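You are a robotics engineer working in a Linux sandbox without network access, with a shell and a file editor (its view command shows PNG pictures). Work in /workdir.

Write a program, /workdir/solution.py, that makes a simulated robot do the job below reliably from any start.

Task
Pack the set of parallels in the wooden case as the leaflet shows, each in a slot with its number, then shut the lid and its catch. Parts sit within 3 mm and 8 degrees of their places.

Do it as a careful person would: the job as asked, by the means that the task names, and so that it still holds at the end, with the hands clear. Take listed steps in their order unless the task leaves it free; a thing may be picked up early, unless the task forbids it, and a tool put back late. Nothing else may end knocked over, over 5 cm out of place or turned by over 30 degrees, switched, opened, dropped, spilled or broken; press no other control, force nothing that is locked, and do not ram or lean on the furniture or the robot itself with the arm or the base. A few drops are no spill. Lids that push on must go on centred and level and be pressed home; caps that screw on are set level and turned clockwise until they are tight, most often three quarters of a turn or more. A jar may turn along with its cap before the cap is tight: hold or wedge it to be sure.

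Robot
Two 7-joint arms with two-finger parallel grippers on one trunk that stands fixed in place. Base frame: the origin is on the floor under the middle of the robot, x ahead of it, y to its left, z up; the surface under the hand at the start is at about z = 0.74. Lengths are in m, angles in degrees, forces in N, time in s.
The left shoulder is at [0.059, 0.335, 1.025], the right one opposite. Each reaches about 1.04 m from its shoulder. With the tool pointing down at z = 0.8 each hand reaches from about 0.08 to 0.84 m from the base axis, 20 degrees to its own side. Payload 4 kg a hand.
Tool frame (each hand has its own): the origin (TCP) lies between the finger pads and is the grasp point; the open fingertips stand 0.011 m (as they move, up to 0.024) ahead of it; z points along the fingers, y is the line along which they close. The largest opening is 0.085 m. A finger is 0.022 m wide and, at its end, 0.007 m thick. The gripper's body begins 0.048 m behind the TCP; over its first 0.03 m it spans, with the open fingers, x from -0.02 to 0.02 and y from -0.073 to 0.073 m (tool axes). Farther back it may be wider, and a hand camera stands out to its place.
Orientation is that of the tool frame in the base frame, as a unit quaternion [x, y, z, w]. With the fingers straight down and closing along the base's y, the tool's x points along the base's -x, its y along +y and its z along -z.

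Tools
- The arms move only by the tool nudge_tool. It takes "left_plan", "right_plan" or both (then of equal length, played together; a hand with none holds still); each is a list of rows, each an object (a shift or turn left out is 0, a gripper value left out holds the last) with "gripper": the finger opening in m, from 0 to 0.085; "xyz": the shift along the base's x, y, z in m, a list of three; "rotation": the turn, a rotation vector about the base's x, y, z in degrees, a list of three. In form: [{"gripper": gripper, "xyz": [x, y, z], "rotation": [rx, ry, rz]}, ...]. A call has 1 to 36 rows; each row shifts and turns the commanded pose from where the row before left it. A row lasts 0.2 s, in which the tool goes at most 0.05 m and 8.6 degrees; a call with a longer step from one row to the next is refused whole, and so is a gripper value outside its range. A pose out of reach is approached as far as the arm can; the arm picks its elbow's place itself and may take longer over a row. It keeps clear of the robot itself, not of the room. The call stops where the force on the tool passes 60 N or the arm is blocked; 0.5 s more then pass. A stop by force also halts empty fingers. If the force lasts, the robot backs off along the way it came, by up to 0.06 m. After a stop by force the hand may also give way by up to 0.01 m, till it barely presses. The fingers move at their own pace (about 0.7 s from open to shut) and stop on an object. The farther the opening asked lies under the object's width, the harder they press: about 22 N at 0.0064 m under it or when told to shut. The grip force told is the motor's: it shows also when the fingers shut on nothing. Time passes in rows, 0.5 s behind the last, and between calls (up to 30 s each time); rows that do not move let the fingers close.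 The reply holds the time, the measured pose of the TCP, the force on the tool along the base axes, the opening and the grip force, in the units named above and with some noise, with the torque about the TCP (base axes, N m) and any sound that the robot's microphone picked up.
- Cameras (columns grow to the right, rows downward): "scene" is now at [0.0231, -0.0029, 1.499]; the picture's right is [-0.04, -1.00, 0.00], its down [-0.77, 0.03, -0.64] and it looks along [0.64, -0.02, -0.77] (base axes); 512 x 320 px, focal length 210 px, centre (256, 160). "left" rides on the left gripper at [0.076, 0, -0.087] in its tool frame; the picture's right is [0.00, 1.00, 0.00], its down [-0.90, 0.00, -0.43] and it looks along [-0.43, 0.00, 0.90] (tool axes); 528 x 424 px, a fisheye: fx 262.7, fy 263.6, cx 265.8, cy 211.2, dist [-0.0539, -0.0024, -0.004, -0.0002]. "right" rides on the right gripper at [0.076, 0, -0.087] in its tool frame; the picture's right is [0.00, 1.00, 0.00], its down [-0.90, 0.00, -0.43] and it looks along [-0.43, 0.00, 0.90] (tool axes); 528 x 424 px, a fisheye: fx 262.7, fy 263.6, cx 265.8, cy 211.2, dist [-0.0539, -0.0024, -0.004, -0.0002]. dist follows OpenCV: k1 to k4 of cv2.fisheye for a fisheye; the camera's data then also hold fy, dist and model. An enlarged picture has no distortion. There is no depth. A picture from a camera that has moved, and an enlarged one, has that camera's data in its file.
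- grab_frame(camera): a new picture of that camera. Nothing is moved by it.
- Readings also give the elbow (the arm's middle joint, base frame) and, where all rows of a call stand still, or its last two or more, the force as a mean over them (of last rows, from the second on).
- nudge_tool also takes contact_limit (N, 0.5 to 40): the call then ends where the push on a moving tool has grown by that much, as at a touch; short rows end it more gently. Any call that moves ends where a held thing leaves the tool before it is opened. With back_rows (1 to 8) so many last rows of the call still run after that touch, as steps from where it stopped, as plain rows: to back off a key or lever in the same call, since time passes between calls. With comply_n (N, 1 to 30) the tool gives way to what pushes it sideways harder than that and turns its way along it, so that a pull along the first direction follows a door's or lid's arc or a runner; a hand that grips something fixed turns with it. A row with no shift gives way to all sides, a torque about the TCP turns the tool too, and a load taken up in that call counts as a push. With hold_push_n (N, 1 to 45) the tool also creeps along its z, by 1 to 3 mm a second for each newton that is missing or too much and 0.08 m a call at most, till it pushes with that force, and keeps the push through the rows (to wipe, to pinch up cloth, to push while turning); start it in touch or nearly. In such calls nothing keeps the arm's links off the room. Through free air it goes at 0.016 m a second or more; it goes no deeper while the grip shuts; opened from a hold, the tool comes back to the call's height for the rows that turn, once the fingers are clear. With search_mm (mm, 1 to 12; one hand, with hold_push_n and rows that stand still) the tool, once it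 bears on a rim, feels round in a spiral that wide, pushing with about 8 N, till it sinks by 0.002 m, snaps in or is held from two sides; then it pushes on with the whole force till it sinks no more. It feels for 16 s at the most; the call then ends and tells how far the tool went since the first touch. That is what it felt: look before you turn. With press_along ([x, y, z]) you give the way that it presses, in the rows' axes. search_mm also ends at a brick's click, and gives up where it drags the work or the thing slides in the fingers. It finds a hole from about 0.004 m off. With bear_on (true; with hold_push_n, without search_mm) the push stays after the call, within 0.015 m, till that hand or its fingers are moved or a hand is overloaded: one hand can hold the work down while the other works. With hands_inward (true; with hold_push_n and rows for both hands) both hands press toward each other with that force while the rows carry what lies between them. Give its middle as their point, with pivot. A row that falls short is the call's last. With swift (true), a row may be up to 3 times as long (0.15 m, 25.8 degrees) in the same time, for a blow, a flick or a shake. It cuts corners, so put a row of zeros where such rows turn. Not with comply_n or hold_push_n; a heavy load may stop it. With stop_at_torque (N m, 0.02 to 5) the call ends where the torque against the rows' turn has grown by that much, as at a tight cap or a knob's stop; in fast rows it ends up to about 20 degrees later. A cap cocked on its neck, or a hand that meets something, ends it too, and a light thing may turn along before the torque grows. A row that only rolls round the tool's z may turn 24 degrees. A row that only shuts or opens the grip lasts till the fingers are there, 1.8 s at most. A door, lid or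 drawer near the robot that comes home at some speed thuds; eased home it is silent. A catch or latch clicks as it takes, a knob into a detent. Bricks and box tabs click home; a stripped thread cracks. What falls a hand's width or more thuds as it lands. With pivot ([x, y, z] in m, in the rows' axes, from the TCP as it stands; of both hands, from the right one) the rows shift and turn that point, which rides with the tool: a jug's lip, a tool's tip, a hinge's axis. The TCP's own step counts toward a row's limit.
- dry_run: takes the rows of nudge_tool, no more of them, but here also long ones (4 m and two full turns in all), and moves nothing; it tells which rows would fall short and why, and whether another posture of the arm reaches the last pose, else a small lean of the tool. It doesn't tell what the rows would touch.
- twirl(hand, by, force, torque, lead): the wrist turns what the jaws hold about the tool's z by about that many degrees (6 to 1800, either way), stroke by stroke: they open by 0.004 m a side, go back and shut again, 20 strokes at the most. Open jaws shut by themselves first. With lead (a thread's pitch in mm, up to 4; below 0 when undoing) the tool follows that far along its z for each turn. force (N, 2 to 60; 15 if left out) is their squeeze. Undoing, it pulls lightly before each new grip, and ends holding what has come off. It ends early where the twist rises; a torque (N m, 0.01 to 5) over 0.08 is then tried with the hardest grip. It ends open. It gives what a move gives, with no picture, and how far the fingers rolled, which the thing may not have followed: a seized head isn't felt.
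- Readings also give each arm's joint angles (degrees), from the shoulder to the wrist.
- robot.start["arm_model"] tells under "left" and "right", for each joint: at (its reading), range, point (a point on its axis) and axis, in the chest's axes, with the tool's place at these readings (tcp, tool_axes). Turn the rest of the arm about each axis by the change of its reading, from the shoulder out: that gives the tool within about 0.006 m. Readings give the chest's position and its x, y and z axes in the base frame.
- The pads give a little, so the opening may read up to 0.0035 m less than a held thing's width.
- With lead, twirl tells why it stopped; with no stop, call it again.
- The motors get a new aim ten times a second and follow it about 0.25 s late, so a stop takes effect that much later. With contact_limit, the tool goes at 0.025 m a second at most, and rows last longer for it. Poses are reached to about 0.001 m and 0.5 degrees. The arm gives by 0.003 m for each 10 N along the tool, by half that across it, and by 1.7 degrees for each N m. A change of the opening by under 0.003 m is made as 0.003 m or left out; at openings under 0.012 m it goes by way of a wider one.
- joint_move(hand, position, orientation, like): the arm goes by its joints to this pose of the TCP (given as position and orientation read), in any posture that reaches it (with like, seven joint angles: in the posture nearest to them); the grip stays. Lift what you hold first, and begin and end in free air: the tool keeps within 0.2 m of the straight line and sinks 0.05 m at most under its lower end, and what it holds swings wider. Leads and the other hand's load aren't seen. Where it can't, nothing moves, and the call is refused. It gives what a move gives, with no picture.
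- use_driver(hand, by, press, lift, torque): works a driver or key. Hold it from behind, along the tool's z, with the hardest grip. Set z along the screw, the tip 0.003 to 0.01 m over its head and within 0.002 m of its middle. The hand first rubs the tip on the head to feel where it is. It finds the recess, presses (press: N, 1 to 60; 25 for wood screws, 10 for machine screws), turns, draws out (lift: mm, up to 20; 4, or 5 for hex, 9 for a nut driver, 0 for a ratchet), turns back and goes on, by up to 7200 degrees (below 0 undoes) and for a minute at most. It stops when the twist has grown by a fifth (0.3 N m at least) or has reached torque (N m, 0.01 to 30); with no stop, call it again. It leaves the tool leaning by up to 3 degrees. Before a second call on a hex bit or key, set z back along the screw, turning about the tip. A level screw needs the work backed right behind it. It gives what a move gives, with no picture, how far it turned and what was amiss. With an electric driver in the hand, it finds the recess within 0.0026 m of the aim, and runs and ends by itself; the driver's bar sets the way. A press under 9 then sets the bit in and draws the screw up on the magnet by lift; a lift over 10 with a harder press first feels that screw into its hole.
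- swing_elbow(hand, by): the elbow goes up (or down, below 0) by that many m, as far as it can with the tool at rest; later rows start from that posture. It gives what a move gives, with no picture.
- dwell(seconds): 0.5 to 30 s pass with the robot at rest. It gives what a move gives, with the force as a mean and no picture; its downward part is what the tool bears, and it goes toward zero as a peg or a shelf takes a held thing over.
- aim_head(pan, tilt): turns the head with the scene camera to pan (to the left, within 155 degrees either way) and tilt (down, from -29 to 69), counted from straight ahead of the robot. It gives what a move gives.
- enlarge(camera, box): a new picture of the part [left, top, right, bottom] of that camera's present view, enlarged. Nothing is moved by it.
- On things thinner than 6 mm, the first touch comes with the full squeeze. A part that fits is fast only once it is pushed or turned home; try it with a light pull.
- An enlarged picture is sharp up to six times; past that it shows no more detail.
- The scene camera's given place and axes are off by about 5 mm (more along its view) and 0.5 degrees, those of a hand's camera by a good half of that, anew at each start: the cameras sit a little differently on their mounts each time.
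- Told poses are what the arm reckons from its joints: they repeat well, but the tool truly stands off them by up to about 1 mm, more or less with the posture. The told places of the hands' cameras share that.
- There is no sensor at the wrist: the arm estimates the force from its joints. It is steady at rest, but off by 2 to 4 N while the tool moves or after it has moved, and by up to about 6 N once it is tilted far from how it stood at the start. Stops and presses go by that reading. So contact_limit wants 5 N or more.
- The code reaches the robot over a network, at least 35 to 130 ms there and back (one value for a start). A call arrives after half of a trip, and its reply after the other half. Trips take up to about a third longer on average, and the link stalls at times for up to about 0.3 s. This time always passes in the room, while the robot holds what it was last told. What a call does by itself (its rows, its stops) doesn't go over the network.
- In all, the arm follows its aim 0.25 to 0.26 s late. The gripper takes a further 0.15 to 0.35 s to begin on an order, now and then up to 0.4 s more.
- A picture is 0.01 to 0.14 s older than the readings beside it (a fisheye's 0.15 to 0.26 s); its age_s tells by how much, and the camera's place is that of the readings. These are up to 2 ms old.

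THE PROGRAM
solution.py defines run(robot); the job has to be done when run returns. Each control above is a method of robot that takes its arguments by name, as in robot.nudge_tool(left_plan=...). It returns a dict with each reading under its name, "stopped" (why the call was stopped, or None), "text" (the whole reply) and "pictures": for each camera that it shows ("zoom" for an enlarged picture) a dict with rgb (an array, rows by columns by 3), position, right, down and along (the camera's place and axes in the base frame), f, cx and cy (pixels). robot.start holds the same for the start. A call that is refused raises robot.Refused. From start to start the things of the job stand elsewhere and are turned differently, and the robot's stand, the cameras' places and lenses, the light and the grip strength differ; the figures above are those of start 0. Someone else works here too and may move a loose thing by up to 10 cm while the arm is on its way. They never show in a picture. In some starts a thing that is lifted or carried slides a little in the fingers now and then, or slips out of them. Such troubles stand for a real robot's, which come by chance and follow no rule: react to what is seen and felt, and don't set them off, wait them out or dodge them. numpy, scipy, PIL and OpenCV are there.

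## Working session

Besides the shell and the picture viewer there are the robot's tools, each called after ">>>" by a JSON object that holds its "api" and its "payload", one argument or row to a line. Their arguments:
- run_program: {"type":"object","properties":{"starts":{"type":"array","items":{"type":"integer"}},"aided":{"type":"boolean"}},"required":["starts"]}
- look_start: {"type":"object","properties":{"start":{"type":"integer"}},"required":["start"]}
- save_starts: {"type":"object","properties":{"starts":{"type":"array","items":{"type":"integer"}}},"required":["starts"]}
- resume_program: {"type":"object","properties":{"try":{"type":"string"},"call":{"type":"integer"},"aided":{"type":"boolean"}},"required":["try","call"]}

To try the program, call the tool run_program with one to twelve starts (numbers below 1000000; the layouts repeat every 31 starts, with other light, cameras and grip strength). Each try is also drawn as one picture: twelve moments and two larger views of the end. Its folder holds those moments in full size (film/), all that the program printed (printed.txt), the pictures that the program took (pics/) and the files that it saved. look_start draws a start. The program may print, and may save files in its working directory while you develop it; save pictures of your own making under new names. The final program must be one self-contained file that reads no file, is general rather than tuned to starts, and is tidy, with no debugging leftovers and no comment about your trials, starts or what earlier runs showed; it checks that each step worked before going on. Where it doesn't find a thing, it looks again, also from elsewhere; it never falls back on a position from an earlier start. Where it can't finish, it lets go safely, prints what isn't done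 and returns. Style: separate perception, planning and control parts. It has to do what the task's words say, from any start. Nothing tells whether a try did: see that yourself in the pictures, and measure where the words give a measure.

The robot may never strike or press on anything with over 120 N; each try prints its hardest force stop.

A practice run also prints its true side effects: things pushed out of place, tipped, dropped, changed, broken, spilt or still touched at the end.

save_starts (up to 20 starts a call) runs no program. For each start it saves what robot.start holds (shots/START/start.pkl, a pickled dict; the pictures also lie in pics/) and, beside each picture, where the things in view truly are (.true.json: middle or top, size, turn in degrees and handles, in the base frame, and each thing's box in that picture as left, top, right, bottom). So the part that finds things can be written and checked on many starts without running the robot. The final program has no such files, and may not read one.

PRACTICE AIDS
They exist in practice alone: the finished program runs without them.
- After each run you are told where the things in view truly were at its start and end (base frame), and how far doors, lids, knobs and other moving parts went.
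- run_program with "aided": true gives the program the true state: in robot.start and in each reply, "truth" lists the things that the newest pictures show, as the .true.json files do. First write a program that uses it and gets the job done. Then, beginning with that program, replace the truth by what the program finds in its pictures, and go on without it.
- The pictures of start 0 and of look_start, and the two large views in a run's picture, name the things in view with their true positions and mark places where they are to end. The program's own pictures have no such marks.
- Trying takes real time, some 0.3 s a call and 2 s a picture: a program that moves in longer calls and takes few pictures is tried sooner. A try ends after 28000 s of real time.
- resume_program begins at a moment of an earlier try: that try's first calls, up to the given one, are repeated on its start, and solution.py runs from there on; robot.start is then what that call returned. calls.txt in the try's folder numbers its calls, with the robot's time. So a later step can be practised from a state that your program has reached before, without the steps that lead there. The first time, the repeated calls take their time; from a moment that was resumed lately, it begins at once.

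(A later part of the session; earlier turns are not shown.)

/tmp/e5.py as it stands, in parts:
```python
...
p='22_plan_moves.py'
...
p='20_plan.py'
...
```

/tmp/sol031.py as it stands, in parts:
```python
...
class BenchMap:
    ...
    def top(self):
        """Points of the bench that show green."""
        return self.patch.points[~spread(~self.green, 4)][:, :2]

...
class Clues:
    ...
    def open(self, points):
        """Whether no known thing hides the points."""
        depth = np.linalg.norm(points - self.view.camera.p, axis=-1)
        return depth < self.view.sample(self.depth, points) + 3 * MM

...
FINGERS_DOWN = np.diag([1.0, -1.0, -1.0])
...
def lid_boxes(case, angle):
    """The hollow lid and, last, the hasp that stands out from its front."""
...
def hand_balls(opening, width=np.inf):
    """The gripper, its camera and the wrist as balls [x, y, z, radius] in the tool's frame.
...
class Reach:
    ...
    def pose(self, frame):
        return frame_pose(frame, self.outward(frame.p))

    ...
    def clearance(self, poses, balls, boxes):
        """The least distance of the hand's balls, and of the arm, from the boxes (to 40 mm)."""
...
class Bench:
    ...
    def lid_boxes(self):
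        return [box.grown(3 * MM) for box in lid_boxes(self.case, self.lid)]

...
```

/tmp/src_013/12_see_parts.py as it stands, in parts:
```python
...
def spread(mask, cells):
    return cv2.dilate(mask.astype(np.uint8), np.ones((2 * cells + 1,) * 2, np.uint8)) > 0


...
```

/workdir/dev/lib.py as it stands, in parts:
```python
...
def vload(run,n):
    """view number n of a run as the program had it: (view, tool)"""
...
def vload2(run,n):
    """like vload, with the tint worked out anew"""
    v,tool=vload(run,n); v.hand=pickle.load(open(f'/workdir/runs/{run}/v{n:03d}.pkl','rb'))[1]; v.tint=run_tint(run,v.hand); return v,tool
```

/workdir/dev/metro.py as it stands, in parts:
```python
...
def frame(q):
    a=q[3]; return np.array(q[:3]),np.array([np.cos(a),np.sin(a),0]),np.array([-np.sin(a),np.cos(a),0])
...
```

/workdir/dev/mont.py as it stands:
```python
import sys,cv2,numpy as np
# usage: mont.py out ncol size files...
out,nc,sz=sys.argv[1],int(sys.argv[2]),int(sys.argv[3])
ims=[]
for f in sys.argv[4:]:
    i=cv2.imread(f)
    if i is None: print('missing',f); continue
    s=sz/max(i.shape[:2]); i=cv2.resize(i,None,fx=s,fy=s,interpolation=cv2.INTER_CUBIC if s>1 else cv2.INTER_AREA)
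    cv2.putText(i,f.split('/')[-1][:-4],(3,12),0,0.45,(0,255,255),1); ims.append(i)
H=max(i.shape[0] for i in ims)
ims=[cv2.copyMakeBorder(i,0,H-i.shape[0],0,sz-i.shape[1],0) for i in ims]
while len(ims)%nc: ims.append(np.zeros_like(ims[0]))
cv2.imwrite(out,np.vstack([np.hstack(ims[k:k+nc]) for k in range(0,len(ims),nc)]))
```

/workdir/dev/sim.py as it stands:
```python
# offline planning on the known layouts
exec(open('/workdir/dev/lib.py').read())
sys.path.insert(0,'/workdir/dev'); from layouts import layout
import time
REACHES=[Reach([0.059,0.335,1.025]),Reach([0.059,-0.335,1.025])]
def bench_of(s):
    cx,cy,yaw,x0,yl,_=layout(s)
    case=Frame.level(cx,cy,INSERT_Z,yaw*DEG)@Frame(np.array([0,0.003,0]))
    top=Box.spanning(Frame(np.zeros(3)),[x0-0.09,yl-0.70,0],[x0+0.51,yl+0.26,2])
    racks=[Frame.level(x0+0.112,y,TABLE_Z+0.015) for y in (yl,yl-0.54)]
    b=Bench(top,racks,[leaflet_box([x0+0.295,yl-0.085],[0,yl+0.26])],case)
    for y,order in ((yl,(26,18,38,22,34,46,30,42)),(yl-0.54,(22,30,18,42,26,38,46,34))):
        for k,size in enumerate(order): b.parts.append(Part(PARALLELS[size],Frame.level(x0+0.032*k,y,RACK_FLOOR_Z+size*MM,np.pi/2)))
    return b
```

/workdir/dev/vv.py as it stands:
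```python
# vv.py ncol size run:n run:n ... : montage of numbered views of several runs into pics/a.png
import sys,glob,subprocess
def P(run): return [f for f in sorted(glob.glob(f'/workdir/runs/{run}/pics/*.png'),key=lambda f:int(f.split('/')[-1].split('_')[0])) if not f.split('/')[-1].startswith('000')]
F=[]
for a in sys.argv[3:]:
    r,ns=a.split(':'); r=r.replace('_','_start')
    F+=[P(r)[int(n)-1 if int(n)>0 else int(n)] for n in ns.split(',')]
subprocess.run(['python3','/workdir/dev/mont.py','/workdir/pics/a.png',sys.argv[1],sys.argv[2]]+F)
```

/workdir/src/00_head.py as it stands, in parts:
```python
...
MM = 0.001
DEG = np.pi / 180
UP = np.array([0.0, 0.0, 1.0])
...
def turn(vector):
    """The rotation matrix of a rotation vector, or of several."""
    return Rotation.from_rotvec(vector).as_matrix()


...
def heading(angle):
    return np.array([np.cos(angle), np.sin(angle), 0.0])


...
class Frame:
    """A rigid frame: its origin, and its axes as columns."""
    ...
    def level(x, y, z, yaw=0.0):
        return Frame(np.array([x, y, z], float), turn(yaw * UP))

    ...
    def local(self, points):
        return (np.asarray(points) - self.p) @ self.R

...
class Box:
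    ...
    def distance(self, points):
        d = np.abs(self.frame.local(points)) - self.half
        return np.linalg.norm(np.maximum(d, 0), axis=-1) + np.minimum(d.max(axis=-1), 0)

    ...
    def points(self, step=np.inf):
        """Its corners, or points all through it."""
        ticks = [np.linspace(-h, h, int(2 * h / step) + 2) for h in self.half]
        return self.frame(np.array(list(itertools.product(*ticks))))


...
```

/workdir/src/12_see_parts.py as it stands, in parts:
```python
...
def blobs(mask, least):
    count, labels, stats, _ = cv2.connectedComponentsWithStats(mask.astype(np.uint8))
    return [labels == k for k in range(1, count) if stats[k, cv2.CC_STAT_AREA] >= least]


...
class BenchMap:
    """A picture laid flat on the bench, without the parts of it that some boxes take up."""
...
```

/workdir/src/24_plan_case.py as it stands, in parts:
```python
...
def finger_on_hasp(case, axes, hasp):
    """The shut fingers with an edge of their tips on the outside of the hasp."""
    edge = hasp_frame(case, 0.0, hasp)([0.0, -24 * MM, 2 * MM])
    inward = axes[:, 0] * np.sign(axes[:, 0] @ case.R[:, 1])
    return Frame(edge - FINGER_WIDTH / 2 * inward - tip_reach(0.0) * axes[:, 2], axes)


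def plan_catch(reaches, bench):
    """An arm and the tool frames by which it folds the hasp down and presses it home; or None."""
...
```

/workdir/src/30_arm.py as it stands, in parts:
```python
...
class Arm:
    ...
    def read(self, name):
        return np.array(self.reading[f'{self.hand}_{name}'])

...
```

```bash
cd /workdir && cat dev/lib.py | head -60; cat > /tmp/c.py <<'EOF'
exec(open('/workdir/dev/sim.py').read())
v=vload('032_start170',93)
b=v[0].bench
print(b.case.p,b.case.yaw/DEG,[ (l.frame.p.round(3),l.half.round(3)) for l in b.leaflets], b.top.frame.p, b.top.half)
b0=bench_of(15); print([ (l.frame.p.round(3),l.half.round(3)) for l in b0.leaflets])
b.lid=0.0
print(plan_catch(REACHES,b))
boxes=b.boxes(lid=False)+lid_boxes(b.case,0.0)[:-1]
rows=[]
for reach, side, tilt, lean in itertools.product(REACHES, (-1, 1), np.arange(-40, 41, 10) * DEG, np.array([-5,3, 8, 20]) * DEG):
    swing = turn([lean, 0.0, 0.0]) @ turn([0.0, tilt, 0.0]) @ turn(side * np.pi / 2 * UP)
    axes = b.case.R @ swing @ FINGERS_DOWN
    tools = [finger_on_hasp(b.case, axes, hasp * DEG) for hasp in range(110, -11, -10)]
    tools=tools[:-1:11] + tools[6:7]
    poses = np.array([reach.pose(tool) for tool in tools])
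    slack=reach.slack(poses).min()
    rooms=[min(reach.clearance(p,hand_balls(0.0),[bx])[0] for p in poses) for bx in boxes]
    rows.append((round(min(rooms)/MM,1),round(slack,2),reach.shoulder[1],side,round(tilt/DEG),round(lean/DEG),int(np.argmin(rooms)),len(boxes)))
for r in sorted([r for r in rows if r[1]>-0.3],reverse=True)[:25]: print(r)
EOF
python3 /tmp/c.py; grep -n "def leaflet_box" -A22 src/*.py; grep -n "def lay_out" -A40 src/*.py
```

```text
import sys,json,glob,pickle,cv2,numpy as np
np.set_printoptions(precision=4,suppress=True,linewidth=200)
for f in sorted(glob.glob('/workdir/src/*.py')): exec(compile(open(f).read(),f,'exec'))
def pic(path):
    path=path[:-4] if path.endswith('.png') else path
    d=json.load(open(path+'.json')); d={k:(np.array(v) if isinstance(v,list) else v) for k,v in d.items()}
    d['rgb']=cv2.imread(path+'.png')[:,:,::-1].copy(); return d
def draw_box(im,view,box,col=(0,0,255),s=1):
    c=np.array(list(itertools.product(*[(-h,h) for h in box.half])))
    for i in range(8):
        for j in range(i):
            if (c[i]!=c[j]).sum()==1:
                u=(view.project(box.frame(np.linspace(c[i],c[j],12)))+0.5)*s-0.5
                cv2.polylines(im,[(u*16).astype(np.int32)],False,col,1,cv2.LINE_AA,4)
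def bgr(view,s=1): return cv2.resize(view.rgb[:,:,::-1].copy(),None,fx=s,fy=s,interpolation=cv2.INTER_CUBIC)
def log(*a,**k):
    if 'fit' in k: globals()['DEBUG']=k['fit']
def show(frame):
    return None if frame is None else np.r_[frame.p / MM, Rotation.from_matrix(frame.R).as_rotvec(degrees=True)].round(2).tolist()
def pngs(run): return [f for f in sorted(glob.glob(f'/workdir/runs/{run}/pics/*.png'),key=lambda f:int(f.split('/')[-1].split('_')[0])) if not f.split('/')[-1].startswith('000')]
def vload(run,n):
    """view number n of a run as the program had it: (view, tool)"""
    meta,hand,tool,mount,tint,*more=pickle.load(open(f'/workdir/runs/{run}/v{n:03d}.pkl','rb')); tool=Frame(*tool)
    axes=np.array([meta['right'],meta['down'],meta['along']]).T@CAMERA_AXES.T
    p={**meta,'rgb':cv2.imread(pngs(run)[n-1])[:,:,::-1].copy(),'position':tool.p+axes@CAMERA_PLACE}
    v=View(p,Frame(*mount),tint,finger_boxes(tool,more[0] if more else 0.085)); v.bench=v.load=None
    if more and more[1]:
        d=more[1]; racks=[Frame(*r) for r in d['racks']]
        v.bench=Bench(Box(Frame(d['top'][0]),d['top'][1]),racks,[Box(Frame(p,R),h) for p,R,h in d.get('leaflets',[])],Frame(*d['case']),[Part(KINDS[k],Frame(p,R),s) for k,p,R,s in d['parts']],d['lid'])
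    if more and more[2]: v.load=Part(KINDS[more[2][0]],Frame(*more[2][1:]))
    return v,tool
KINDS={k.name:k for k in (STONE,BOTTLE,*PARALLELS.values())}
def draw_fit(im,view,s=1,k=0):
    outlines,frame,sup=DEBUG; o=outlines[k]; sup=sup[sum(len(x) for x in outlines[:k]):]
    for p,v in zip(view.project(frame(o[:,0])),sup): cv2.circle(im,tuple((((p+.5)*s-.5)*16).astype(int)),24,(0,int(255*min(1,v*2)),int(255*max(0,1-v*2))),-1,cv2.LINE_AA,4)
def run_tint(run,hand):
    v=View(pic(f'/workdir/runs/{run}/pics/000_{hand}')); v.fingers=finger_boxes(v.told@Frame(CAMERA_PLACE,CAMERA_AXES).inverse(),0.085)
    return bench_tint(v)
def vload2(run,n):
    """like vload, with the tint worked out anew"""
    v,tool=vload(run,n); v.hand=pickle.load(open(f'/workdir/runs/{run}/v{n:03d}.pkl','rb'))[1]; v.tint=run_tint(run,v.hand); return v,tool
[0.5896 0.1145 0.768 ] 90.99777512832178 [(array([0.883, 0.456, 0.831]), array([0.088, 0.274, 0.152]))] [0.7   0.114 1.   ] [0.291 0.468 1.   ]
[(array([0.928, 0.5  , 0.831]), array([0.088, 0.255, 0.152]))]
None
(np.float64(3.5), np.float64(-0.26), np.float64(0.335), -1, 10, 8, 26, 30)
(np.float64(-0.3), np.float64(0.06), np.float64(0.335), -1, 0, 3, 26, 30)
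(np.float64(-0.3), np.float64(-0.07), np.float64(0.335), 1, 0, 3, 26, 30)
(np.float64(-0.4), np.float64(0.64), np.float64(0.335), -1, 10, 3, 26, 30)
(np.float64(-0.4), np.float64(0.24), np.float64(0.335), -1, 20, 8, 6, 30)
(np.float64(-0.6), np.float64(1.11), np.float64(0.335), -1, 20, 3, 26, 30)
(np.float64(-3.0), np.float64(0.1), np.float64(-0.335), -1, -40, 3, 26, 30)
(np.float64(-7.0), np.float64(1.51), np.float64(0.335), -1, 0, -5, 26, 30)
(np.float64(-7.0), np.float64(0.03), np.float64(0.335), 1, 0, -5, 26, 30)
(np.float64(-7.5), np.float64(2.53), np.float64(0.335), -1, 20, -5, 26, 30)
(np.float64(-7.5), np.float64(2.1), np.float64(0.335), -1, 10, -5, 26, 30)
(np.float64(-7.5), np.float64(0.79), np.float64(0.335), -1, -10, -5, 26, 30)
(np.float64(-7.5), np.float64(0.37), np.float64(0.335), 1, -10, -5, 26, 30)
(np.float64(-7.5), np.float64(-0.01), np.float64(0.335), 1, -20, -5, 26, 30)
(np.float64(-7.5), np.float64(-0.01), np.float64(0.335), -1, -20, -5, 26, 30)
(np.float64(-7.5), np.float64(-0.08), np.float64(-0.335), 1, -20, -5, 26, 30)
(np.float64(-7.5), np.float64(-0.08), np.float64(-0.335), -1, -20, -5, 26, 30)
(np.float64(-8.5), np.float64(2.8), np.float64(0.335), -1, 30, -5, 26, 30)
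(np.float64(-8.5), np.float64(0.67), np.float64(-0.335), -1, -30, -5, 26, 30)
(np.float64(-8.9), np.float64(1.22), np.float64(-0.335), -1, -40, -5, 26, 30)
(np.float64(-9.6), np.float64(2.88), np.float64(0.335), -1, 40, -5, 6, 30)
(np.float64(-19.7), np.float64(1.47), np.float64(0.335), -1, 30, 3, 6, 30)
(np.float64(-19.9), np.float64(0.65), np.float64(0.335), -1, 30, 8, 6, 30)
(np.float64(-27.8), np.float64(1.69), np.float64(0.335), -1, 40, 3, 6, 30)
(np.float64(-37.5), np.float64(0.96), np.float64(0.335), -1, 40, 8, 6, 30)
src/22_plan_moves.py:110:def leaflet_box(low, high):
src/22_plan_moves.py-111-    """The leaflet, which leans back from its foot, with the stand behind it."""
src/22_plan_moves.py-112-    foot = Frame(np.array([low[0], low[1], TABLE_Z]), turn([0.0, LEAFLET_LEAN, 0.0]))
src/22_plan_moves.py-113-    return Box.spanning(foot, [-6 * MM, -15 * MM, 0], [0.17, high[1] - low[1] + 0.15, LEAFLET_HEIGHT])
src/22_plan_moves.py-114-
src/22_plan_moves.py-115-
src/22_plan_moves.py-116-def lay_out(views, case):
src/22_plan_moves.py-117-    """The bench with its racks and leaflet, from wide pictures; the first two may be from anywhere."""
src/22_plan_moves.py-118-    lid = Box.spanning(lid_frame(case, LID_OPEN), [-CASE_HALF[0], -LID_LENGTH - HASP_LENGTH, 0],
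src/22_plan_moves.py-119-                       [CASE_HALF[0], 0, LID_DEPTH])
src/22_plan_moves.py-120-    maps = [BenchMap(view, [box.grown(4 * MM) for box in (case_box(case), lid)]) for view in views]
src/22_plan_moves.py-121-    low, high = np.percentile(np.vstack([m.top() for m in maps[2:]]), [0.2, 99.8], axis=0)
src/22_plan_moves.py-122-    top, racks = Box.spanning(Frame(np.zeros(3)), np.r_[low, 0], np.r_[high, 2]), []
src/22_plan_moves.py-123-    for _, rack in sorted((found for m in maps for found in m.racks()), key=lambda found: -found[0]):
src/22_plan_moves.py-124-        if all(np.linalg.norm(rack.p - other.p) > 0.1 for other in racks):
src/22_plan_moves.py-125-            racks.append(rack)
src/22_plan_moves.py-126-    feet = [foot for foot in (m.leaflet(top) for m in maps[2:]) if foot is not None]
src/22_plan_moves.py-127-    leaflets = [leaflet_box(*max(feet, key=lambda foot: foot[1][1] - foot[0][1]))] if feet else []
src/22_plan_moves.py-128-    log('LAY', low, high, [r.p for r in racks], feet[:1], case.p, case.yaw / DEG)
src/22_plan_moves.py-129-    return Bench(top, racks, leaflets, case)
src/22_plan_moves.py-130-
src/22_plan_moves.py-131-
src/22_plan_moves.py-132-# ---- taking and placing ---------------------------------------------------------------
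src/22_plan_moves.py:116:def lay_out(views, case):
src/22_plan_moves.py-117-    """The bench with its racks and leaflet, from wide pictures; the first two may be from anywhere."""
src/22_plan_moves.py-118-    lid = Box.spanning(lid_frame(case, LID_OPEN), [-CASE_HALF[0], -LID_LENGTH - HASP_LENGTH, 0],
src/22_plan_moves.py-119-                       [CASE_HALF[0], 0, LID_DEPTH])
src/22_plan_moves.py-120-    maps = [BenchMap(view, [box.grown(4 * MM) for box in (case_box(case), lid)]) for view in views]
src/22_plan_moves.py-121-    low, high = np.percentile(np.vstack([m.top() for m in maps[2:]]), [0.2, 99.8], axis=0)
src/22_plan_moves.py-122-    top, racks = Box.spanning(Frame(np.zeros(3)), np.r_[low, 0], np.r_[high, 2]), []
src/22_plan_moves.py-123-    for _, rack in sorted((found for m in maps for found in m.racks()), key=lambda found: -found[0]):
src/22_plan_moves.py-124-        if all(np.linalg.norm(rack.p - other.p) > 0.1 for other in racks):
src/22_plan_moves.py-125-            racks.append(rack)
src/22_plan_moves.py-126-    feet = [foot for foot in (m.leaflet(top) for m in maps[2:]) if foot is not None]
src/22_plan_moves.py-127-    leaflets = [leaflet_box(*max(feet, key=lambda foot: foot[1][1] - foot[0][1]))] if feet else []
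src/22_plan_moves.py-128-    log('LAY', low, high, [r.p for r in racks], feet[:1], case.p, case.yaw / DEG)
src/22_plan_moves.py-129-    return Bench(top, racks, leaflets, case)
src/22_plan_moves.py-130-
src/22_plan_moves.py-131-
src/22_plan_moves.py-132-# ---- taking and placing ---------------------------------------------------------------
src/22_plan_moves.py-133-LIFT = 27 * MM                      # how far over a loose part the fingers wait and lift it
src/22_plan_moves.py-134-HOVER, DOOR = 18 * MM, 55 * MM      # how far over its seat a part is looked at, and comes in
src/22_plan_moves.py-135-RELEASE_LEAN = 3 * DEG              # off a parallel's taller neighbour, for the fingers to open
src/22_plan_moves.py-136-NUDGE_GAP = 17 * MM                 # how far behind a part the fingertips come down to push it
src/22_plan_moves.py-137-
src/22_plan_moves.py-138-
src/22_plan_moves.py-139-@dataclass
src/22_plan_moves.py-140-class Grip:
src/22_plan_moves.py-141-    tool: Frame                     # in the part's frame
src/22_plan_moves.py-142-    width: float
src/22_plan_moves.py-143-    cost: float = 0.0
src/22_plan_moves.py-144-    play: float = 12 * MM           # how much wider than the part the fingers open
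src/22_plan_moves.py-145-
src/22_plan_moves.py-146-    @property
src/22_plan_moves.py-147-    def opening(self):
src/22_plan_moves.py-148-        return min(self.width + min(self.play, 1.5 * self.width), FULL_OPENING)
src/22_plan_moves.py-149-
src/22_plan_moves.py-150-
src/22_plan_moves.py-151-@dataclass
src/22_plan_moves.py-152-class Move:
src/22_plan_moves.py-153-    reach: Reach
src/22_plan_moves.py-154-    part: Part
src/22_plan_moves.py-155-    grip: Grip
src/22_plan_moves.py-156-    start: Frame                    # the part's frame, turned the way in which it is gripped
```

```bash
cd /workdir && head -12 runs/032_start170/log.txt | cut -c1-300; sed -n 1,110p src/22_plan_moves.py; grep -n "def leaflet" -A22 src/10_see.py src/12_see_parts.py; grep -n "def lid_boxes" -A16 src/*.py;  grep -n "def hand_balls" -A25 src/*.py
```

```text
  17.4 v003 LAY [ 0.409 -0.354] [0.991 0.582] [array([ 0.5968, -0.1945,  0.755 ]), array([0.6005, 0.3459, 0.755 ])] [(array([0.736 , 0.1965, 0.74  ]), array([0.7645, 0.5805, 0.74  ]))] [0.608  0.1304 0.768 ] 92.99999999999999
  31.7 v005 CAL left [ 2.9682 -0.8332 -1.6544] [-0.2728  0.0076  0.0099] [0.6069 0.1306 0.768 ] 92.97958341778717
  47.1 v007 CAL right [-0.5792 -0.1173  3.61  ] [0.0333 0.2202 0.2349] [0.6071 0.1307 0.768 ] 92.59544548223904
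  62.4 v009 RACK [('30', [518.0, -195.0]), ('26', [614.0, -196.0]), ('38', [646.0, -196.0]), ('34', [710.0, -196.0]), ('46', [678.0, -196.0]), ('18', [550.0, -195.0]), ('42', [582.0, -196.0]), ('22', [486.0, -195.0]), ('30', [678.0, 345.0]), ('38', [550.0, 344.0]), ('34', [614.0, 345.0]), ('46', [64
  62.4 v009 SPOTS oilstone [([0.452, -0.211], 1060), ([0.453, -0.203], 860), ([0.449, -0.204], 1080), ([0.475, 0.509], 126), ([0.45, -0.187], 367), ([0.48, 0.473], 171)]
  91.3 v013   guess oilstone 0.43 0.43 [ 0.452 -0.208  0.75 ] [-0. -0.  1.] 0.89 True
  91.3 v013   guess oilstone 0.36 0.43 [ 0.452 -0.208  0.75 ] [ 0. -0.  1.] 0.89 True
  91.3 v013   guess oilstone 0.32 0.43 [ 0.452 -0.208  0.75 ] [ 0. -0.  1.] 0.9 True
  91.3 v013   guess oilstone 0.32 0.43 [ 0.452 -0.208  0.75 ] [0. 0. 1.] 0.89 True
  91.3 v013   guess oilstone 0.18 0.34 [ 0.452 -0.208  0.751] [ 0.07 -0.04  1.  ] 0.85 True
  91.3 v013   guess oilstone 0.12 0.3 [ 0.452 -0.209  0.751] [-0.05  0.09  0.99] 0.87 True
  91.3 v013 FOUND oilstone near [ 0.4487 -0.2044] 4 moved []
# ---- what stands on the bench ---------------------------------------------------------
@dataclass
class Bench:
    top: Box
    racks: list
    leaflets: list
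    case: Frame
    parts: list = field(default_factory=list)
    lid: float = LID_OPEN
    former: list = field(default_factory=list)      # parts as they lay when they were taken

    def place_case(self, case):
        self.case = case
        for part in self.parts:
            if part.seat is not None:
                part.frame = case @ part.kind.seat(part.seat)

    def with_case_at(self, case):
        bench = replace(self, parts=[replace(part) for part in self.parts])
        bench.place_case(case)
        return bench

    def loose(self, *kinds):
        return [part for part in self.parts if part.seat is None and (not kinds or part.kind in kinds)]

    def packed(self, *kinds):
        return [part for part in self.parts if part.seat is not None and (not kinds or part.kind in kinds)]

    def count(self, kind):
        return sum(part.kind is kind for part in self.parts)

    def missing(self):
        """The kinds of block of which not all are known."""
        return [kind for kind in (STONE, *PARALLELS.values()) if self.count(kind) < len(kind.seats)]

    def free_seats(self, kind):
        return sorted(set(range(len(kind.seats))) - {part.seat for part in self.packed(kind)})

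    def take(self, part):
        """Strikes a part off; its place stays as a hint for searches."""
        self.parts.remove(part)
        self.former.append(part)

    def with_part_at(self, part, frame):
        return replace(self, parts=[p for p in self.parts if p is not part] + [Part(part.kind, frame)])

    def note(self, kind, frame):
        """Adds a part that was searched for; it may have come to rest in its seat."""
        for seat in self.free_seats(kind):
            place = self.case @ kind.seat(seat)
            ends = np.outer([-0.5, 0.5], [0, 0, 0] if kind.is_round else [kind.size[0], 0, 0])
            misses = [np.abs(like(ends) - place(ends)).max() for like in like_frames(kind, frame)]
            if min(misses) < 2 * MM and frame.R[2, 2] > np.cos(6 * DEG):
                return self.parts.append(Part(kind, place, seat))
        self.parts.append(Part(kind, frame, astray=True))

    def lid_boxes(self):
        return [box.grown(3 * MM) for box in lid_boxes(self.case, self.lid)]

    def screens(self, without=None):
        """What may hide a part from a camera."""
        others = [part.box().grown(MM) for part in self.parts if part is not without]
        return self.lid_boxes() + self.leaflets + others

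    def furniture(self):
        return self.fixtures() + [case_box(self.case)] + lid_boxes(self.case, self.lid)

    def fixtures(self):
        return [rack_box(rack) for rack in self.racks] + self.leaflets

    def boxes(self, without=None, lid=True, sunk=0.0):
        """Everything that a hand must keep clear of; the case and the racks maybe sunk a little."""
        (x, y, _), edge = self.top.frame.p, self.top.half[1] + 40 * MM
        floor = Frame.level(x, y, TABLE_Z)
        around = [Box.spanning(floor, [-self.top.half[0], -1, -0.2], [1, 1, 0]),
                  Box.spanning(floor, [-self.top.half[0], edge, 0], [1, 1, 0.08]),
                  Box.spanning(floor, [-self.top.half[0], -1, 0], [1, -edge, 0.08])]
        holders = [rack_box(rack.shifted(-sunk * UP)) for rack in self.racks]
        holders.append(case_box(self.case.shifted(-sunk * UP)))
        return (around + holders + self.leaflets + (self.lid_boxes() if lid else [])
                + [part.box() for part in self.parts if part is not without])

    def hazard(self, points, scatter=12 * MM):
        """How bad it would be to drop a part at the points; best is low over the bare bench."""
        seated = [self.case.local(part.frame.p)[1] for part in self.parts
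                  if part.seat is not None and part.kind not in (STONE, BOTTLE)]
        (x, y), height = CASE_HALF, points[..., 2] - TABLE_Z
        clutter = [(8, Box.spanning(self.case, [-x, min(seated + [y]), -1], [x, y, 1])),
                   (20, Box.spanning(self.case, [-x, y, -1], [x, y + 85 * MM, 1])),
                   (1, Box(self.case, np.r_[x, y, 1])), *[(15, box) for box in self.leaflets],
                   *[(4, Box(rack, np.array([RACK_SIZE[0] / 2, 50 * MM, 1]))) for rack in self.racks]]
        scatter = scatter + 0.15 * np.maximum(height - 0.05, 0)
        near = sum(weight * np.exp(-np.maximum(box.distance(points), 0) / (1.5 * scatter))
                   for weight, box in clutter)
        edge = 60 / (1 + np.exp(np.minimum(-self.top.distance(points) / scatter - 1.5, 20)))
        return near + edge + 30 * height + 150 * np.maximum(points[..., 0] - 0.76, 0)

    def gates(self):
        """Poses in which a hand may take a load past the ends of the open lid, but for their height."""
        return np.array([np.r_[self.case([end * (CASE_HALF[0] + gap * MM), y * MM, 0.0]),
                               wrap(self.case.yaw, np.pi) + yaw * DEG, -end * lean * DEG * self.case.R[:2, 0]]
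                         for end, gap, y, yaw, lean in itertools.product(
                             (-1, 1), (28, 40, 55, 75, 100), (30, 85, 150, 215), (-90, 0, 90), (0, 20, 40))])


def rack_box(rack):
    return Box(rack.shifted(-RACK_SIZE[2] / 2 * UP), RACK_SIZE / 2)


def leaflet_box(low, high):
src/12_see_parts.py:52:    def leaflet(self, bench):
src/12_see_parts.py-53-        """The two ends of the foot of the leaflet, where it stands on the bench, or None."""
src/12_see_parts.py-54-        paper = self.seen & (self.light > 0.25) & (np.hypot(self.red - 0.35, self.blue - 0.08) < 0.2)
src/12_see_parts.py-55-        paper &= bench.distance(self.patch.points) < 0
src/12_see_parts.py-56-        paper = ~spread(~spread(spread(~spread(~paper, 3), 3), 6), 6)
src/12_see_parts.py-57-        sheets = blobs(paper, 2500)
src/12_see_parts.py-58-        if not sheets:
src/12_see_parts.py-59-            return None
src/12_see_parts.py-60-        points = self.patch.points[max(sheets, key=np.sum)]
src/12_see_parts.py-61-        foot = points[points[:, 0] < points[:, 0].min() + 0.03]
src/12_see_parts.py-62-        return foot.min(axis=0), foot.max(axis=0)
src/12_see_parts.py-63-
src/12_see_parts.py-64-
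src/12_see_parts.py-65-def block_outline(kind, height, eye):
src/12_see_parts.py-66-    """The edges of a block that an eye sees; the face that looks at it counts the most."""
src/12_see_parts.py-67-    half, faces = np.r_[kind.size[:2], height] / 2 - kind.bevel, []
src/12_see_parts.py-68-    for axis, sign in itertools.product(range(3), (1, -1)):
src/12_see_parts.py-69-        spans = np.delete(np.diag(half), axis, axis=0)
src/12_see_parts.py-70-        centre = sign * half[axis] * np.eye(3)[axis] - height / 2 * UP
src/12_see_parts.py-71-        sight = unit(eye - centre)
src/12_see_parts.py-72-        u, v = spans - np.outer(spans @ sight, sight)
src/12_see_parts.py-73-        breadth = 2 * np.linalg.norm(np.cross(u, v)) / max(np.linalg.norm(u), np.linalg.norm(v))
src/12_see_parts.py-74-        if sign * sight[axis] > 0 and breadth > 1.5 * MM:
src/20_plan.py:43:def lid_boxes(case, angle):
src/20_plan.py-44-    """The hollow lid and, last, the hasp that stands out from its front."""
src/20_plan.py-45-    lid, x, y, z = lid_frame(case, angle), CASE_HALF[0], -LID_LENGTH, LID_DEPTH
src/20_plan.py-46-    spans = [([-x, y, z - LID_WALL], [x, 0, z]), ([-x, y, 0], [x, y + LID_WALL, z]),
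src/20_plan.py-47-             ([-x, -LID_WALL, 0], [x, 0, z]), ([-x, y, 0], [LID_WALL - x, 0, z]),
src/20_plan.py-48-             ([x - LID_WALL, y, 0], [x, 0, z]),
src/20_plan.py-49-             ([-HASP_WIDTH / 2, y - HASP_LENGTH - 3 * MM, 8 * MM], [HASP_WIDTH / 2, y, 30 * MM])]
src/20_plan.py-50-    return [Box.spanning(lid, low, high) for low, high in spans]
src/20_plan.py-51-
src/20_plan.py-52-
src/20_plan.py-53-def hand_balls(opening, width=np.inf):
src/20_plan.py-54-    """The gripper, its camera and the wrist as balls [x, y, z, radius] in the tool's frame.
src/20_plan.py-55-
src/20_plan.py-56-    With a width, the pads are also taken as they stand when shut on something that wide.
src/20_plan.py-57-    """
src/20_plan.py-58-    g, tip = opening / 2 / MM, tip_reach(opening) / MM
src/20_plan.py-59-    balls = []
--
src/22_plan_moves.py:57:    def lid_boxes(self):
src/22_plan_moves.py-58-        return [box.grown(3 * MM) for box in lid_boxes(self.case, self.lid)]
src/22_plan_moves.py-59-
src/22_plan_moves.py-60-    def screens(self, without=None):
src/22_plan_moves.py-61-        """What may hide a part from a camera."""
src/22_plan_moves.py-62-        others = [part.box().grown(MM) for part in self.parts if part is not without]
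src/22_plan_moves.py-63-        return self.lid_boxes() + self.leaflets + others
src/22_plan_moves.py-64-
src/22_plan_moves.py-65-    def furniture(self):
src/22_plan_moves.py-66-        return self.fixtures() + [case_box(self.case)] + lid_boxes(self.case, self.lid)
src/22_plan_moves.py-67-
src/22_plan_moves.py-68-    def fixtures(self):
src/22_plan_moves.py-69-        return [rack_box(rack) for rack in self.racks] + self.leaflets
src/22_plan_moves.py-70-
src/22_plan_moves.py-71-    def boxes(self, without=None, lid=True, sunk=0.0):
src/22_plan_moves.py-72-        """Everything that a hand must keep clear of; the case and the racks maybe sunk a little."""
src/22_plan_moves.py-73-        (x, y, _), edge = self.top.frame.p, self.top.half[1] + 40 * MM
src/20_plan.py:53:def hand_balls(opening, width=np.inf):
src/20_plan.py-54-    """The gripper, its camera and the wrist as balls [x, y, z, radius] in the tool's frame.
src/20_plan.py-55-
src/20_plan.py-56-    With a width, the pads are also taken as they stand when shut on something that wide.
src/20_plan.py-57-    """
src/20_plan.py-58-    g, tip = opening / 2 / MM, tip_reach(opening) / MM
src/20_plan.py-59-    balls = []
src/20_plan.py-60-    for s in (-1, 1):
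src/20_plan.py-61-        for x, y in itertools.product((-7.5, 0, 7.5), {g, min(g, width / 2 / MM)}):
src/20_plan.py-62-            balls += [[x, s * (y + 3.5), tip - z, 3.5] for z in (3.5, 12, 22, 33)]
src/20_plan.py-63-        balls += [[0, s * (g + 6), tip - z, 8] for z in (13, 23, 33)]
src/20_plan.py-64-        knuckle = np.array([50 + 0.25 * g, -71 - 0.3 * g])
src/20_plan.py-65-        for t in np.linspace(0, 1, 6):
src/20_plan.py-66-            y, z = (1 - t) * np.array([g + 10, tip - 48]) + t * knuckle
src/20_plan.py-67-            balls += [[x, s * y, z, 12] for x in (-6, 6)]
src/20_plan.py-68-        balls += [[x, s * (8 + 0.4 * g), -45, 10] for x in (-10, 10)]
src/20_plan.py-69-        balls += [[50, s * y, -160, 22] for y in (10, 30)]
src/20_plan.py-70-    balls += [[0, 0, -z, 41] for z in (90, 115, 135)]
src/20_plan.py-71-    balls += [[0, 0, -z, 48] for z in (170, 200, 230, 260, 290, 315)]
src/20_plan.py-72-    balls += [[84, 0, -100, 21], [60, 0, -118, 14]]
src/20_plan.py-73-    return np.array(balls) * MM
src/20_plan.py-74-
src/20_plan.py-75-
src/20_plan.py-76-def ways_out(tools, distances):
src/20_plan.py-77-    """Shifts that draw each tool off what it has between its fingers, as steeply as can be."""
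src/20_plan.py-78-    across = np.array([tool.R[:, 1] for tool in tools])
```

```bash
cd /workdir && python3 dev/vv.py 2 520 032_170:1,2,3,93
```

```text
(no output)
```

View /workdir/pics/a.png

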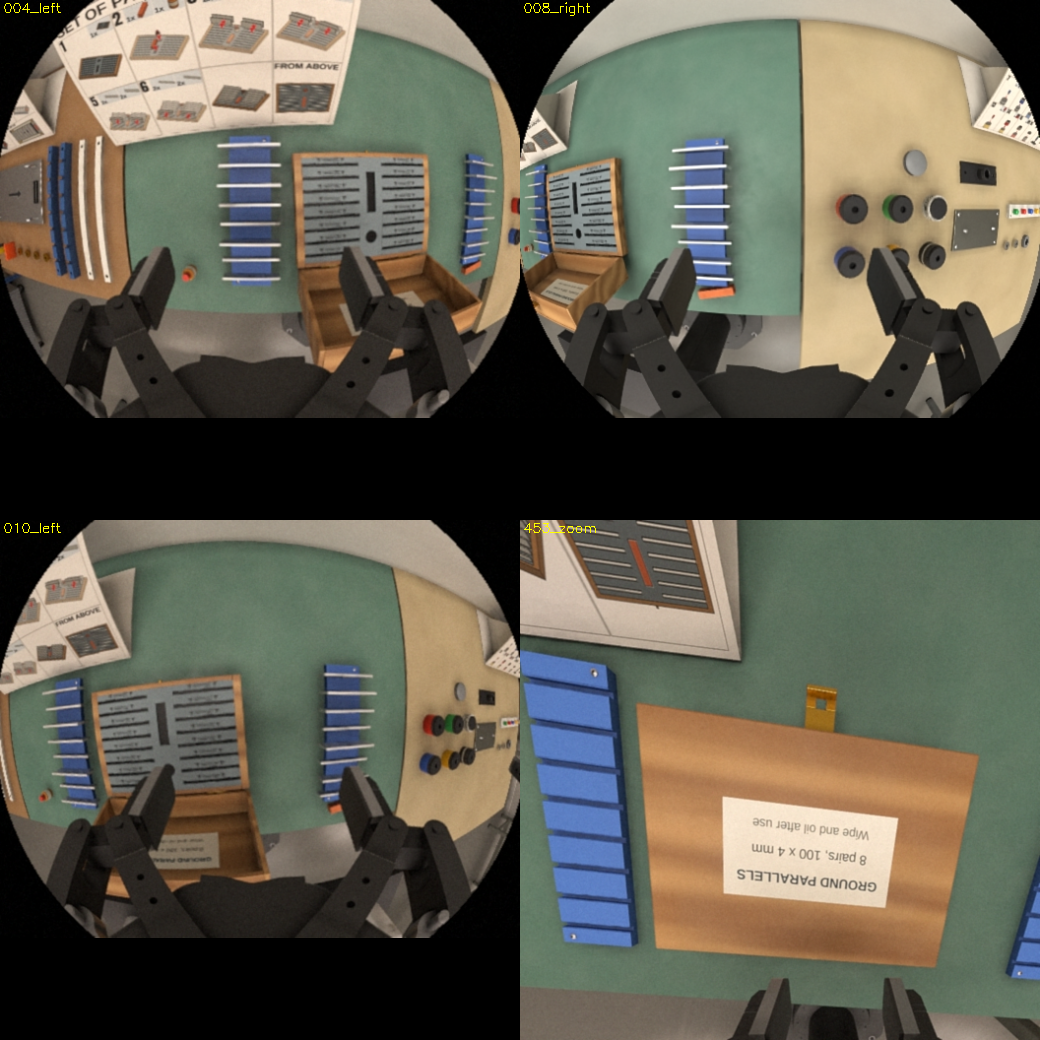

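```bash
cd /workdir && sed -n 1,52p src/12_see_parts.py; cat > /tmp/l.py <<'EOF'
exec(open('/workdir/dev/sim.py').read())
import os,re
seen={}
runs=sorted(glob.glob('/workdir/runs/0[23]*_start*'),reverse=True)
for r in runs:
    name=os.path.basename(r); s=int(name.split('start')[1])
    if not os.path.exists(r+'/v003.pkl') or name[:3] in('020','021','023','024','025','028','029','030'): continue
    try:
        vs=[vload2(name,n)[0] for n in (1,2,3)]
        b=vload(name,5)[0].bench
    except Exception as e: continue
    if b is None: continue
    out=[]
    for v in (vs[0],vs[2]):
        m=BenchMap(v,[])
        paper = m.seen & (m.light > 0.25) & (np.hypot(m.red - 0.35, m.blue - 0.08) < 0.2)
        paper &= b.top.distance(m.patch.points) < 0
        paper = ~spread(~spread(spread(~spread(~paper, 3), 3), 6), 6)
        sh=blobs(paper,2500)
        if not sh: out.append(None); continue
        pts=m.patch.points[max(sh,key=np.sum)]
        def foot(yaw):
            d=pts@heading(yaw); return pts[d<d.min()+8*MM]
        yaw=max(np.arange(-20,21)*DEG,key=lambda y:len(foot(y)))
        f=foot(yaw); F=Frame.level(0,0,0,yaw); l=F.local(f)
        a=F(np.r_[l[:,0].min(),l[:,1].min(),0]); 
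        out.append((round(yaw/DEG),(a[:2]/MM).round().tolist(),round(np.ptp(l[:,1])/MM)))
    seen.setdefault(s%31,[]).append((s,out))
for k in sorted(seen):
    for s,o in seen[k][:2]: print(k,s,o)
EOF
OMP_NUM_THREADS=1 python3 /tmp/l.py
```

```text
# ---- the bench and the loose parts ----------------------------------------------------
def blobs(mask, least):
    count, labels, stats, _ = cv2.connectedComponentsWithStats(mask.astype(np.uint8))
    return [labels == k for k in range(1, count) if stats[k, cv2.CC_STAT_AREA] >= least]


def footprint(points):
    """The least level rectangle around some points: its frame, length and width."""
    middle, spans, angle = cv2.minAreaRect(points[:, :2].astype(np.float32))
    yaw = wrap((angle + (90 if spans[0] < spans[1] else 0)) * DEG, np.pi)
    return Frame.level(*middle, points[0, 2], yaw), max(spans), min(spans)


def blanked(view, image, boxes):
    """A copy of an image of a view, with zeros where the boxes and the fingers show."""
    image = image.copy()
    for box in list(boxes) + view.fingers:
        pixels = np.clip(view.project(box.points(0.03)), -2000, 2000).astype(np.int32)
        cv2.fillConvexPoly(image, cv2.convexHull(pixels), 0)
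    return image


class BenchMap:
    """A picture laid flat on the bench, without the parts of it that some boxes take up."""

    def __init__(self, view, screens):
        self.view = view
        self.patch = Patch(Frame.level(0.67, 0.0, TABLE_Z), (0.42, 0.66), 1.5 * MM)
        rgb = view.colours(self.patch.points)
        clear = blanked(view, np.ones(view.rgb.shape[:2], np.float32), screens)
        self.seen = (view.sample(clear, self.patch.points) > 0.5) & (rgb.max(axis=-1) > 45)
        self.red, self.blue = np.moveaxis(cv2.blur(hues(rgb), (2, 2)) - view.tint, -1, 0)
        self.green = self.seen & (np.hypot(self.red, self.blue) < 0.13)
        self.light = brightness(rgb) - np.median(brightness(rgb)[self.green])

    def racks(self):
        """The blue racks on the green, each with a mark for how well it shows."""
        blue = ~spread(~spread(self.seen & (self.blue > 0.45), 8), 8)
        for blob in blobs(blue, 4000):
            top = self.view.at_height(self.patch.points[blob], TABLE_Z + RACK_SIZE[2])
            frame, length, width = footprint(top)
            miss = abs(length - RACK_SIZE[0]) + abs(width - RACK_SIZE[1])
            around = spread(blob, 10) & ~spread(blob, 4) & self.seen & (self.blue < 0.4)
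            if miss < 0.06 and self.green[around].sum() > 0.4 * around.sum():
                sight = frame.p - self.view.camera.p
                yield 1 - 10 * miss + 0.3 * np.linalg.norm(sight[:2]) / sight[2], frame

    def top(self):
        """Points of the bench that show green."""
        return self.patch.points[~spread(~self.green, 4)][:, :2]

    def leaflet(self, bench):
0 62 [(3, [818.0, 151.0], 383), (3, [815.0, 156.0], 379)]
0 62 [(3, [819.0, 151.0], 383), (3, [815.0, 156.0], 379)]
1 187 [(0, [841.0, 147.0], 332), (0, [840.0, 153.0], 326)]
1 63 [(0, [841.0, 153.0], 330), (0, [840.0, 158.0], 326)]
2 188 [(-1, [779.0, 197.0], 338), (-1, [779.0, 210.0], 324)]
2 64 [(-1, [782.0, 201.0], 338), (-1, [780.0, 213.0], 326)]
3 189 [(0, [777.0, 234.0], 292), (0, [777.0, 240.0], 286)]
3 65 [(0, [781.0, 236.0], 294), (0, [783.0, 242.0], 288)]
4 128 [(0, [786.0, 126.0], 354), (0, [784.0, 134.0], 346)]
4 66 [(0, [787.0, 129.0], 357), (0, [786.0, 140.0], 346)]
5 160 [(1, [837.0, 229.0], 354), (1, [833.0, 237.0], 347)]
5 67 [(1, [833.0, 231.0], 353), (1, [830.0, 237.0], 347)]
6 161 [(0, [784.0, 212.0], 326), (0, [781.0, 226.0], 310)]
6 68 [(0, [781.0, 216.0], 312), (0, [783.0, 219.0], 309)]
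7 162 [(0, [778.0, 186.0], 346), (0, [778.0, 296.0], 237)]
7 69 [(-1, [783.0, 186.0], 351), (-1, [784.0, 302.0], 236)]
8 163 [(0, [790.0, 102.0], 333), (0, [790.0, 106.0], 328)]
8 70 [(0, [790.0, 98.0], 333), (0, [787.0, 105.0], 326)]
9 164 [(-1, [778.0, 176.0], 356), (-1, [778.0, 185.0], 347)]
9 71 [(-1, [783.0, 174.0], 357), (-1, [783.0, 185.0], 347)]
10 165 [(3, [764.0, 142.0], 391), (3, [764.0, 153.0], 380)]
10 72 [(2, [759.0, 145.0], 387), (2, [760.0, 150.0], 383)]
11 104 [(0, [750.0, 204.0], 381), (0, [750.0, 218.0], 367)]
11 73 [(0, [748.0, 202.0], 378), (0, [750.0, 213.0], 368)]
12 167 [(2, [791.0, 216.0], 324), (2, [789.0, 274.0], 266)]
12 74 [(2, [791.0, 214.0], 323), (2, [788.0, 273.0], 264)]
13 106 [(0, [789.0, 210.0], 316), (0, [787.0, 219.0], 308)]
13 75 [(0, [784.0, 212.0], 322), (1, [784.0, 223.0], 311)]
14 169 [(0, [792.0, 200.0], 330), (0, [790.0, 208.0], 321)]
14 76 [(0, [793.0, 201.0], 330), (0, [793.0, 213.0], 318)]
15 170 [(4, [759.0, 195.0], 387), (4, [756.0, 204.0], 378)]
15 77 [(3, [754.0, 190.0], 386), (3, [752.0, 199.0], 377)]
16 78 [(0, [784.0, 216.0], 315), (0, [784.0, 222.0], 309)]
17 79 [(-1, [780.0, 263.0], 320), (0, [784.0, 518.0], 64)]
18 142 [(0, [790.0, 148.0], 333), (0, [792.0, 156.0], 326)]
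18 80 [(0, [787.0, 150.0], 332), (0, [790.0, 158.0], 324)]
19 81 [(1, [790.0, 153.0], 336), (1, [789.0, 166.0], 323)]
20 82 [(0, [786.0, 158.0], 336), (0, [784.0, 164.0], 330)]
20 82 [(0, [786.0, 158.0], 338), (0, [786.0, 164.0], 332)]
21 83 [(0, [771.0, 218.0], 315), (0, [768.0, 228.0], 304)]
22 84 [(2, [789.0, 190.0], 342), (2, [788.0, 201.0], 332)]
23 85 [(1, [781.0, 199.0], 327), (1, [781.0, 208.0], 318)]
24 86 [(0, [846.0, 146.0], 339), (0, [846.0, 244.0], 240)]
25 118 [(1, [787.0, 181.0], 360), (1, [787.0, 190.0], 351)]
25 87 [(1, [787.0, 181.0], 357), (1, [786.0, 195.0], 344)]
26 88 [(0, [692.0, 100.0], 336), (0, [692.0, 110.0], 327)]
27 151 [(0, [789.0, 254.0], 325), (0, [789.0, 260.0], 319)]
27 89 [(0, [793.0, 254.0], 327), (0, [789.0, 262.0], 318)]
28 121 [(0, [793.0, 104.0], 336), (0, [792.0, 112.0], 327)]
28 59 [(0, [794.0, 94.0], 339), (0, [794.0, 108.0], 326)]
29 91 [(-1, [779.0, 224.0], 315), (-1, [780.0, 234.0], 305)]
30 92 [(-1, [835.0, 125.0], 363), (-1, [834.0, 134.0], 354)]
30 123 [(-1, [834.0, 123.0], 368), (0, [836.0, 129.0], 362)]
```

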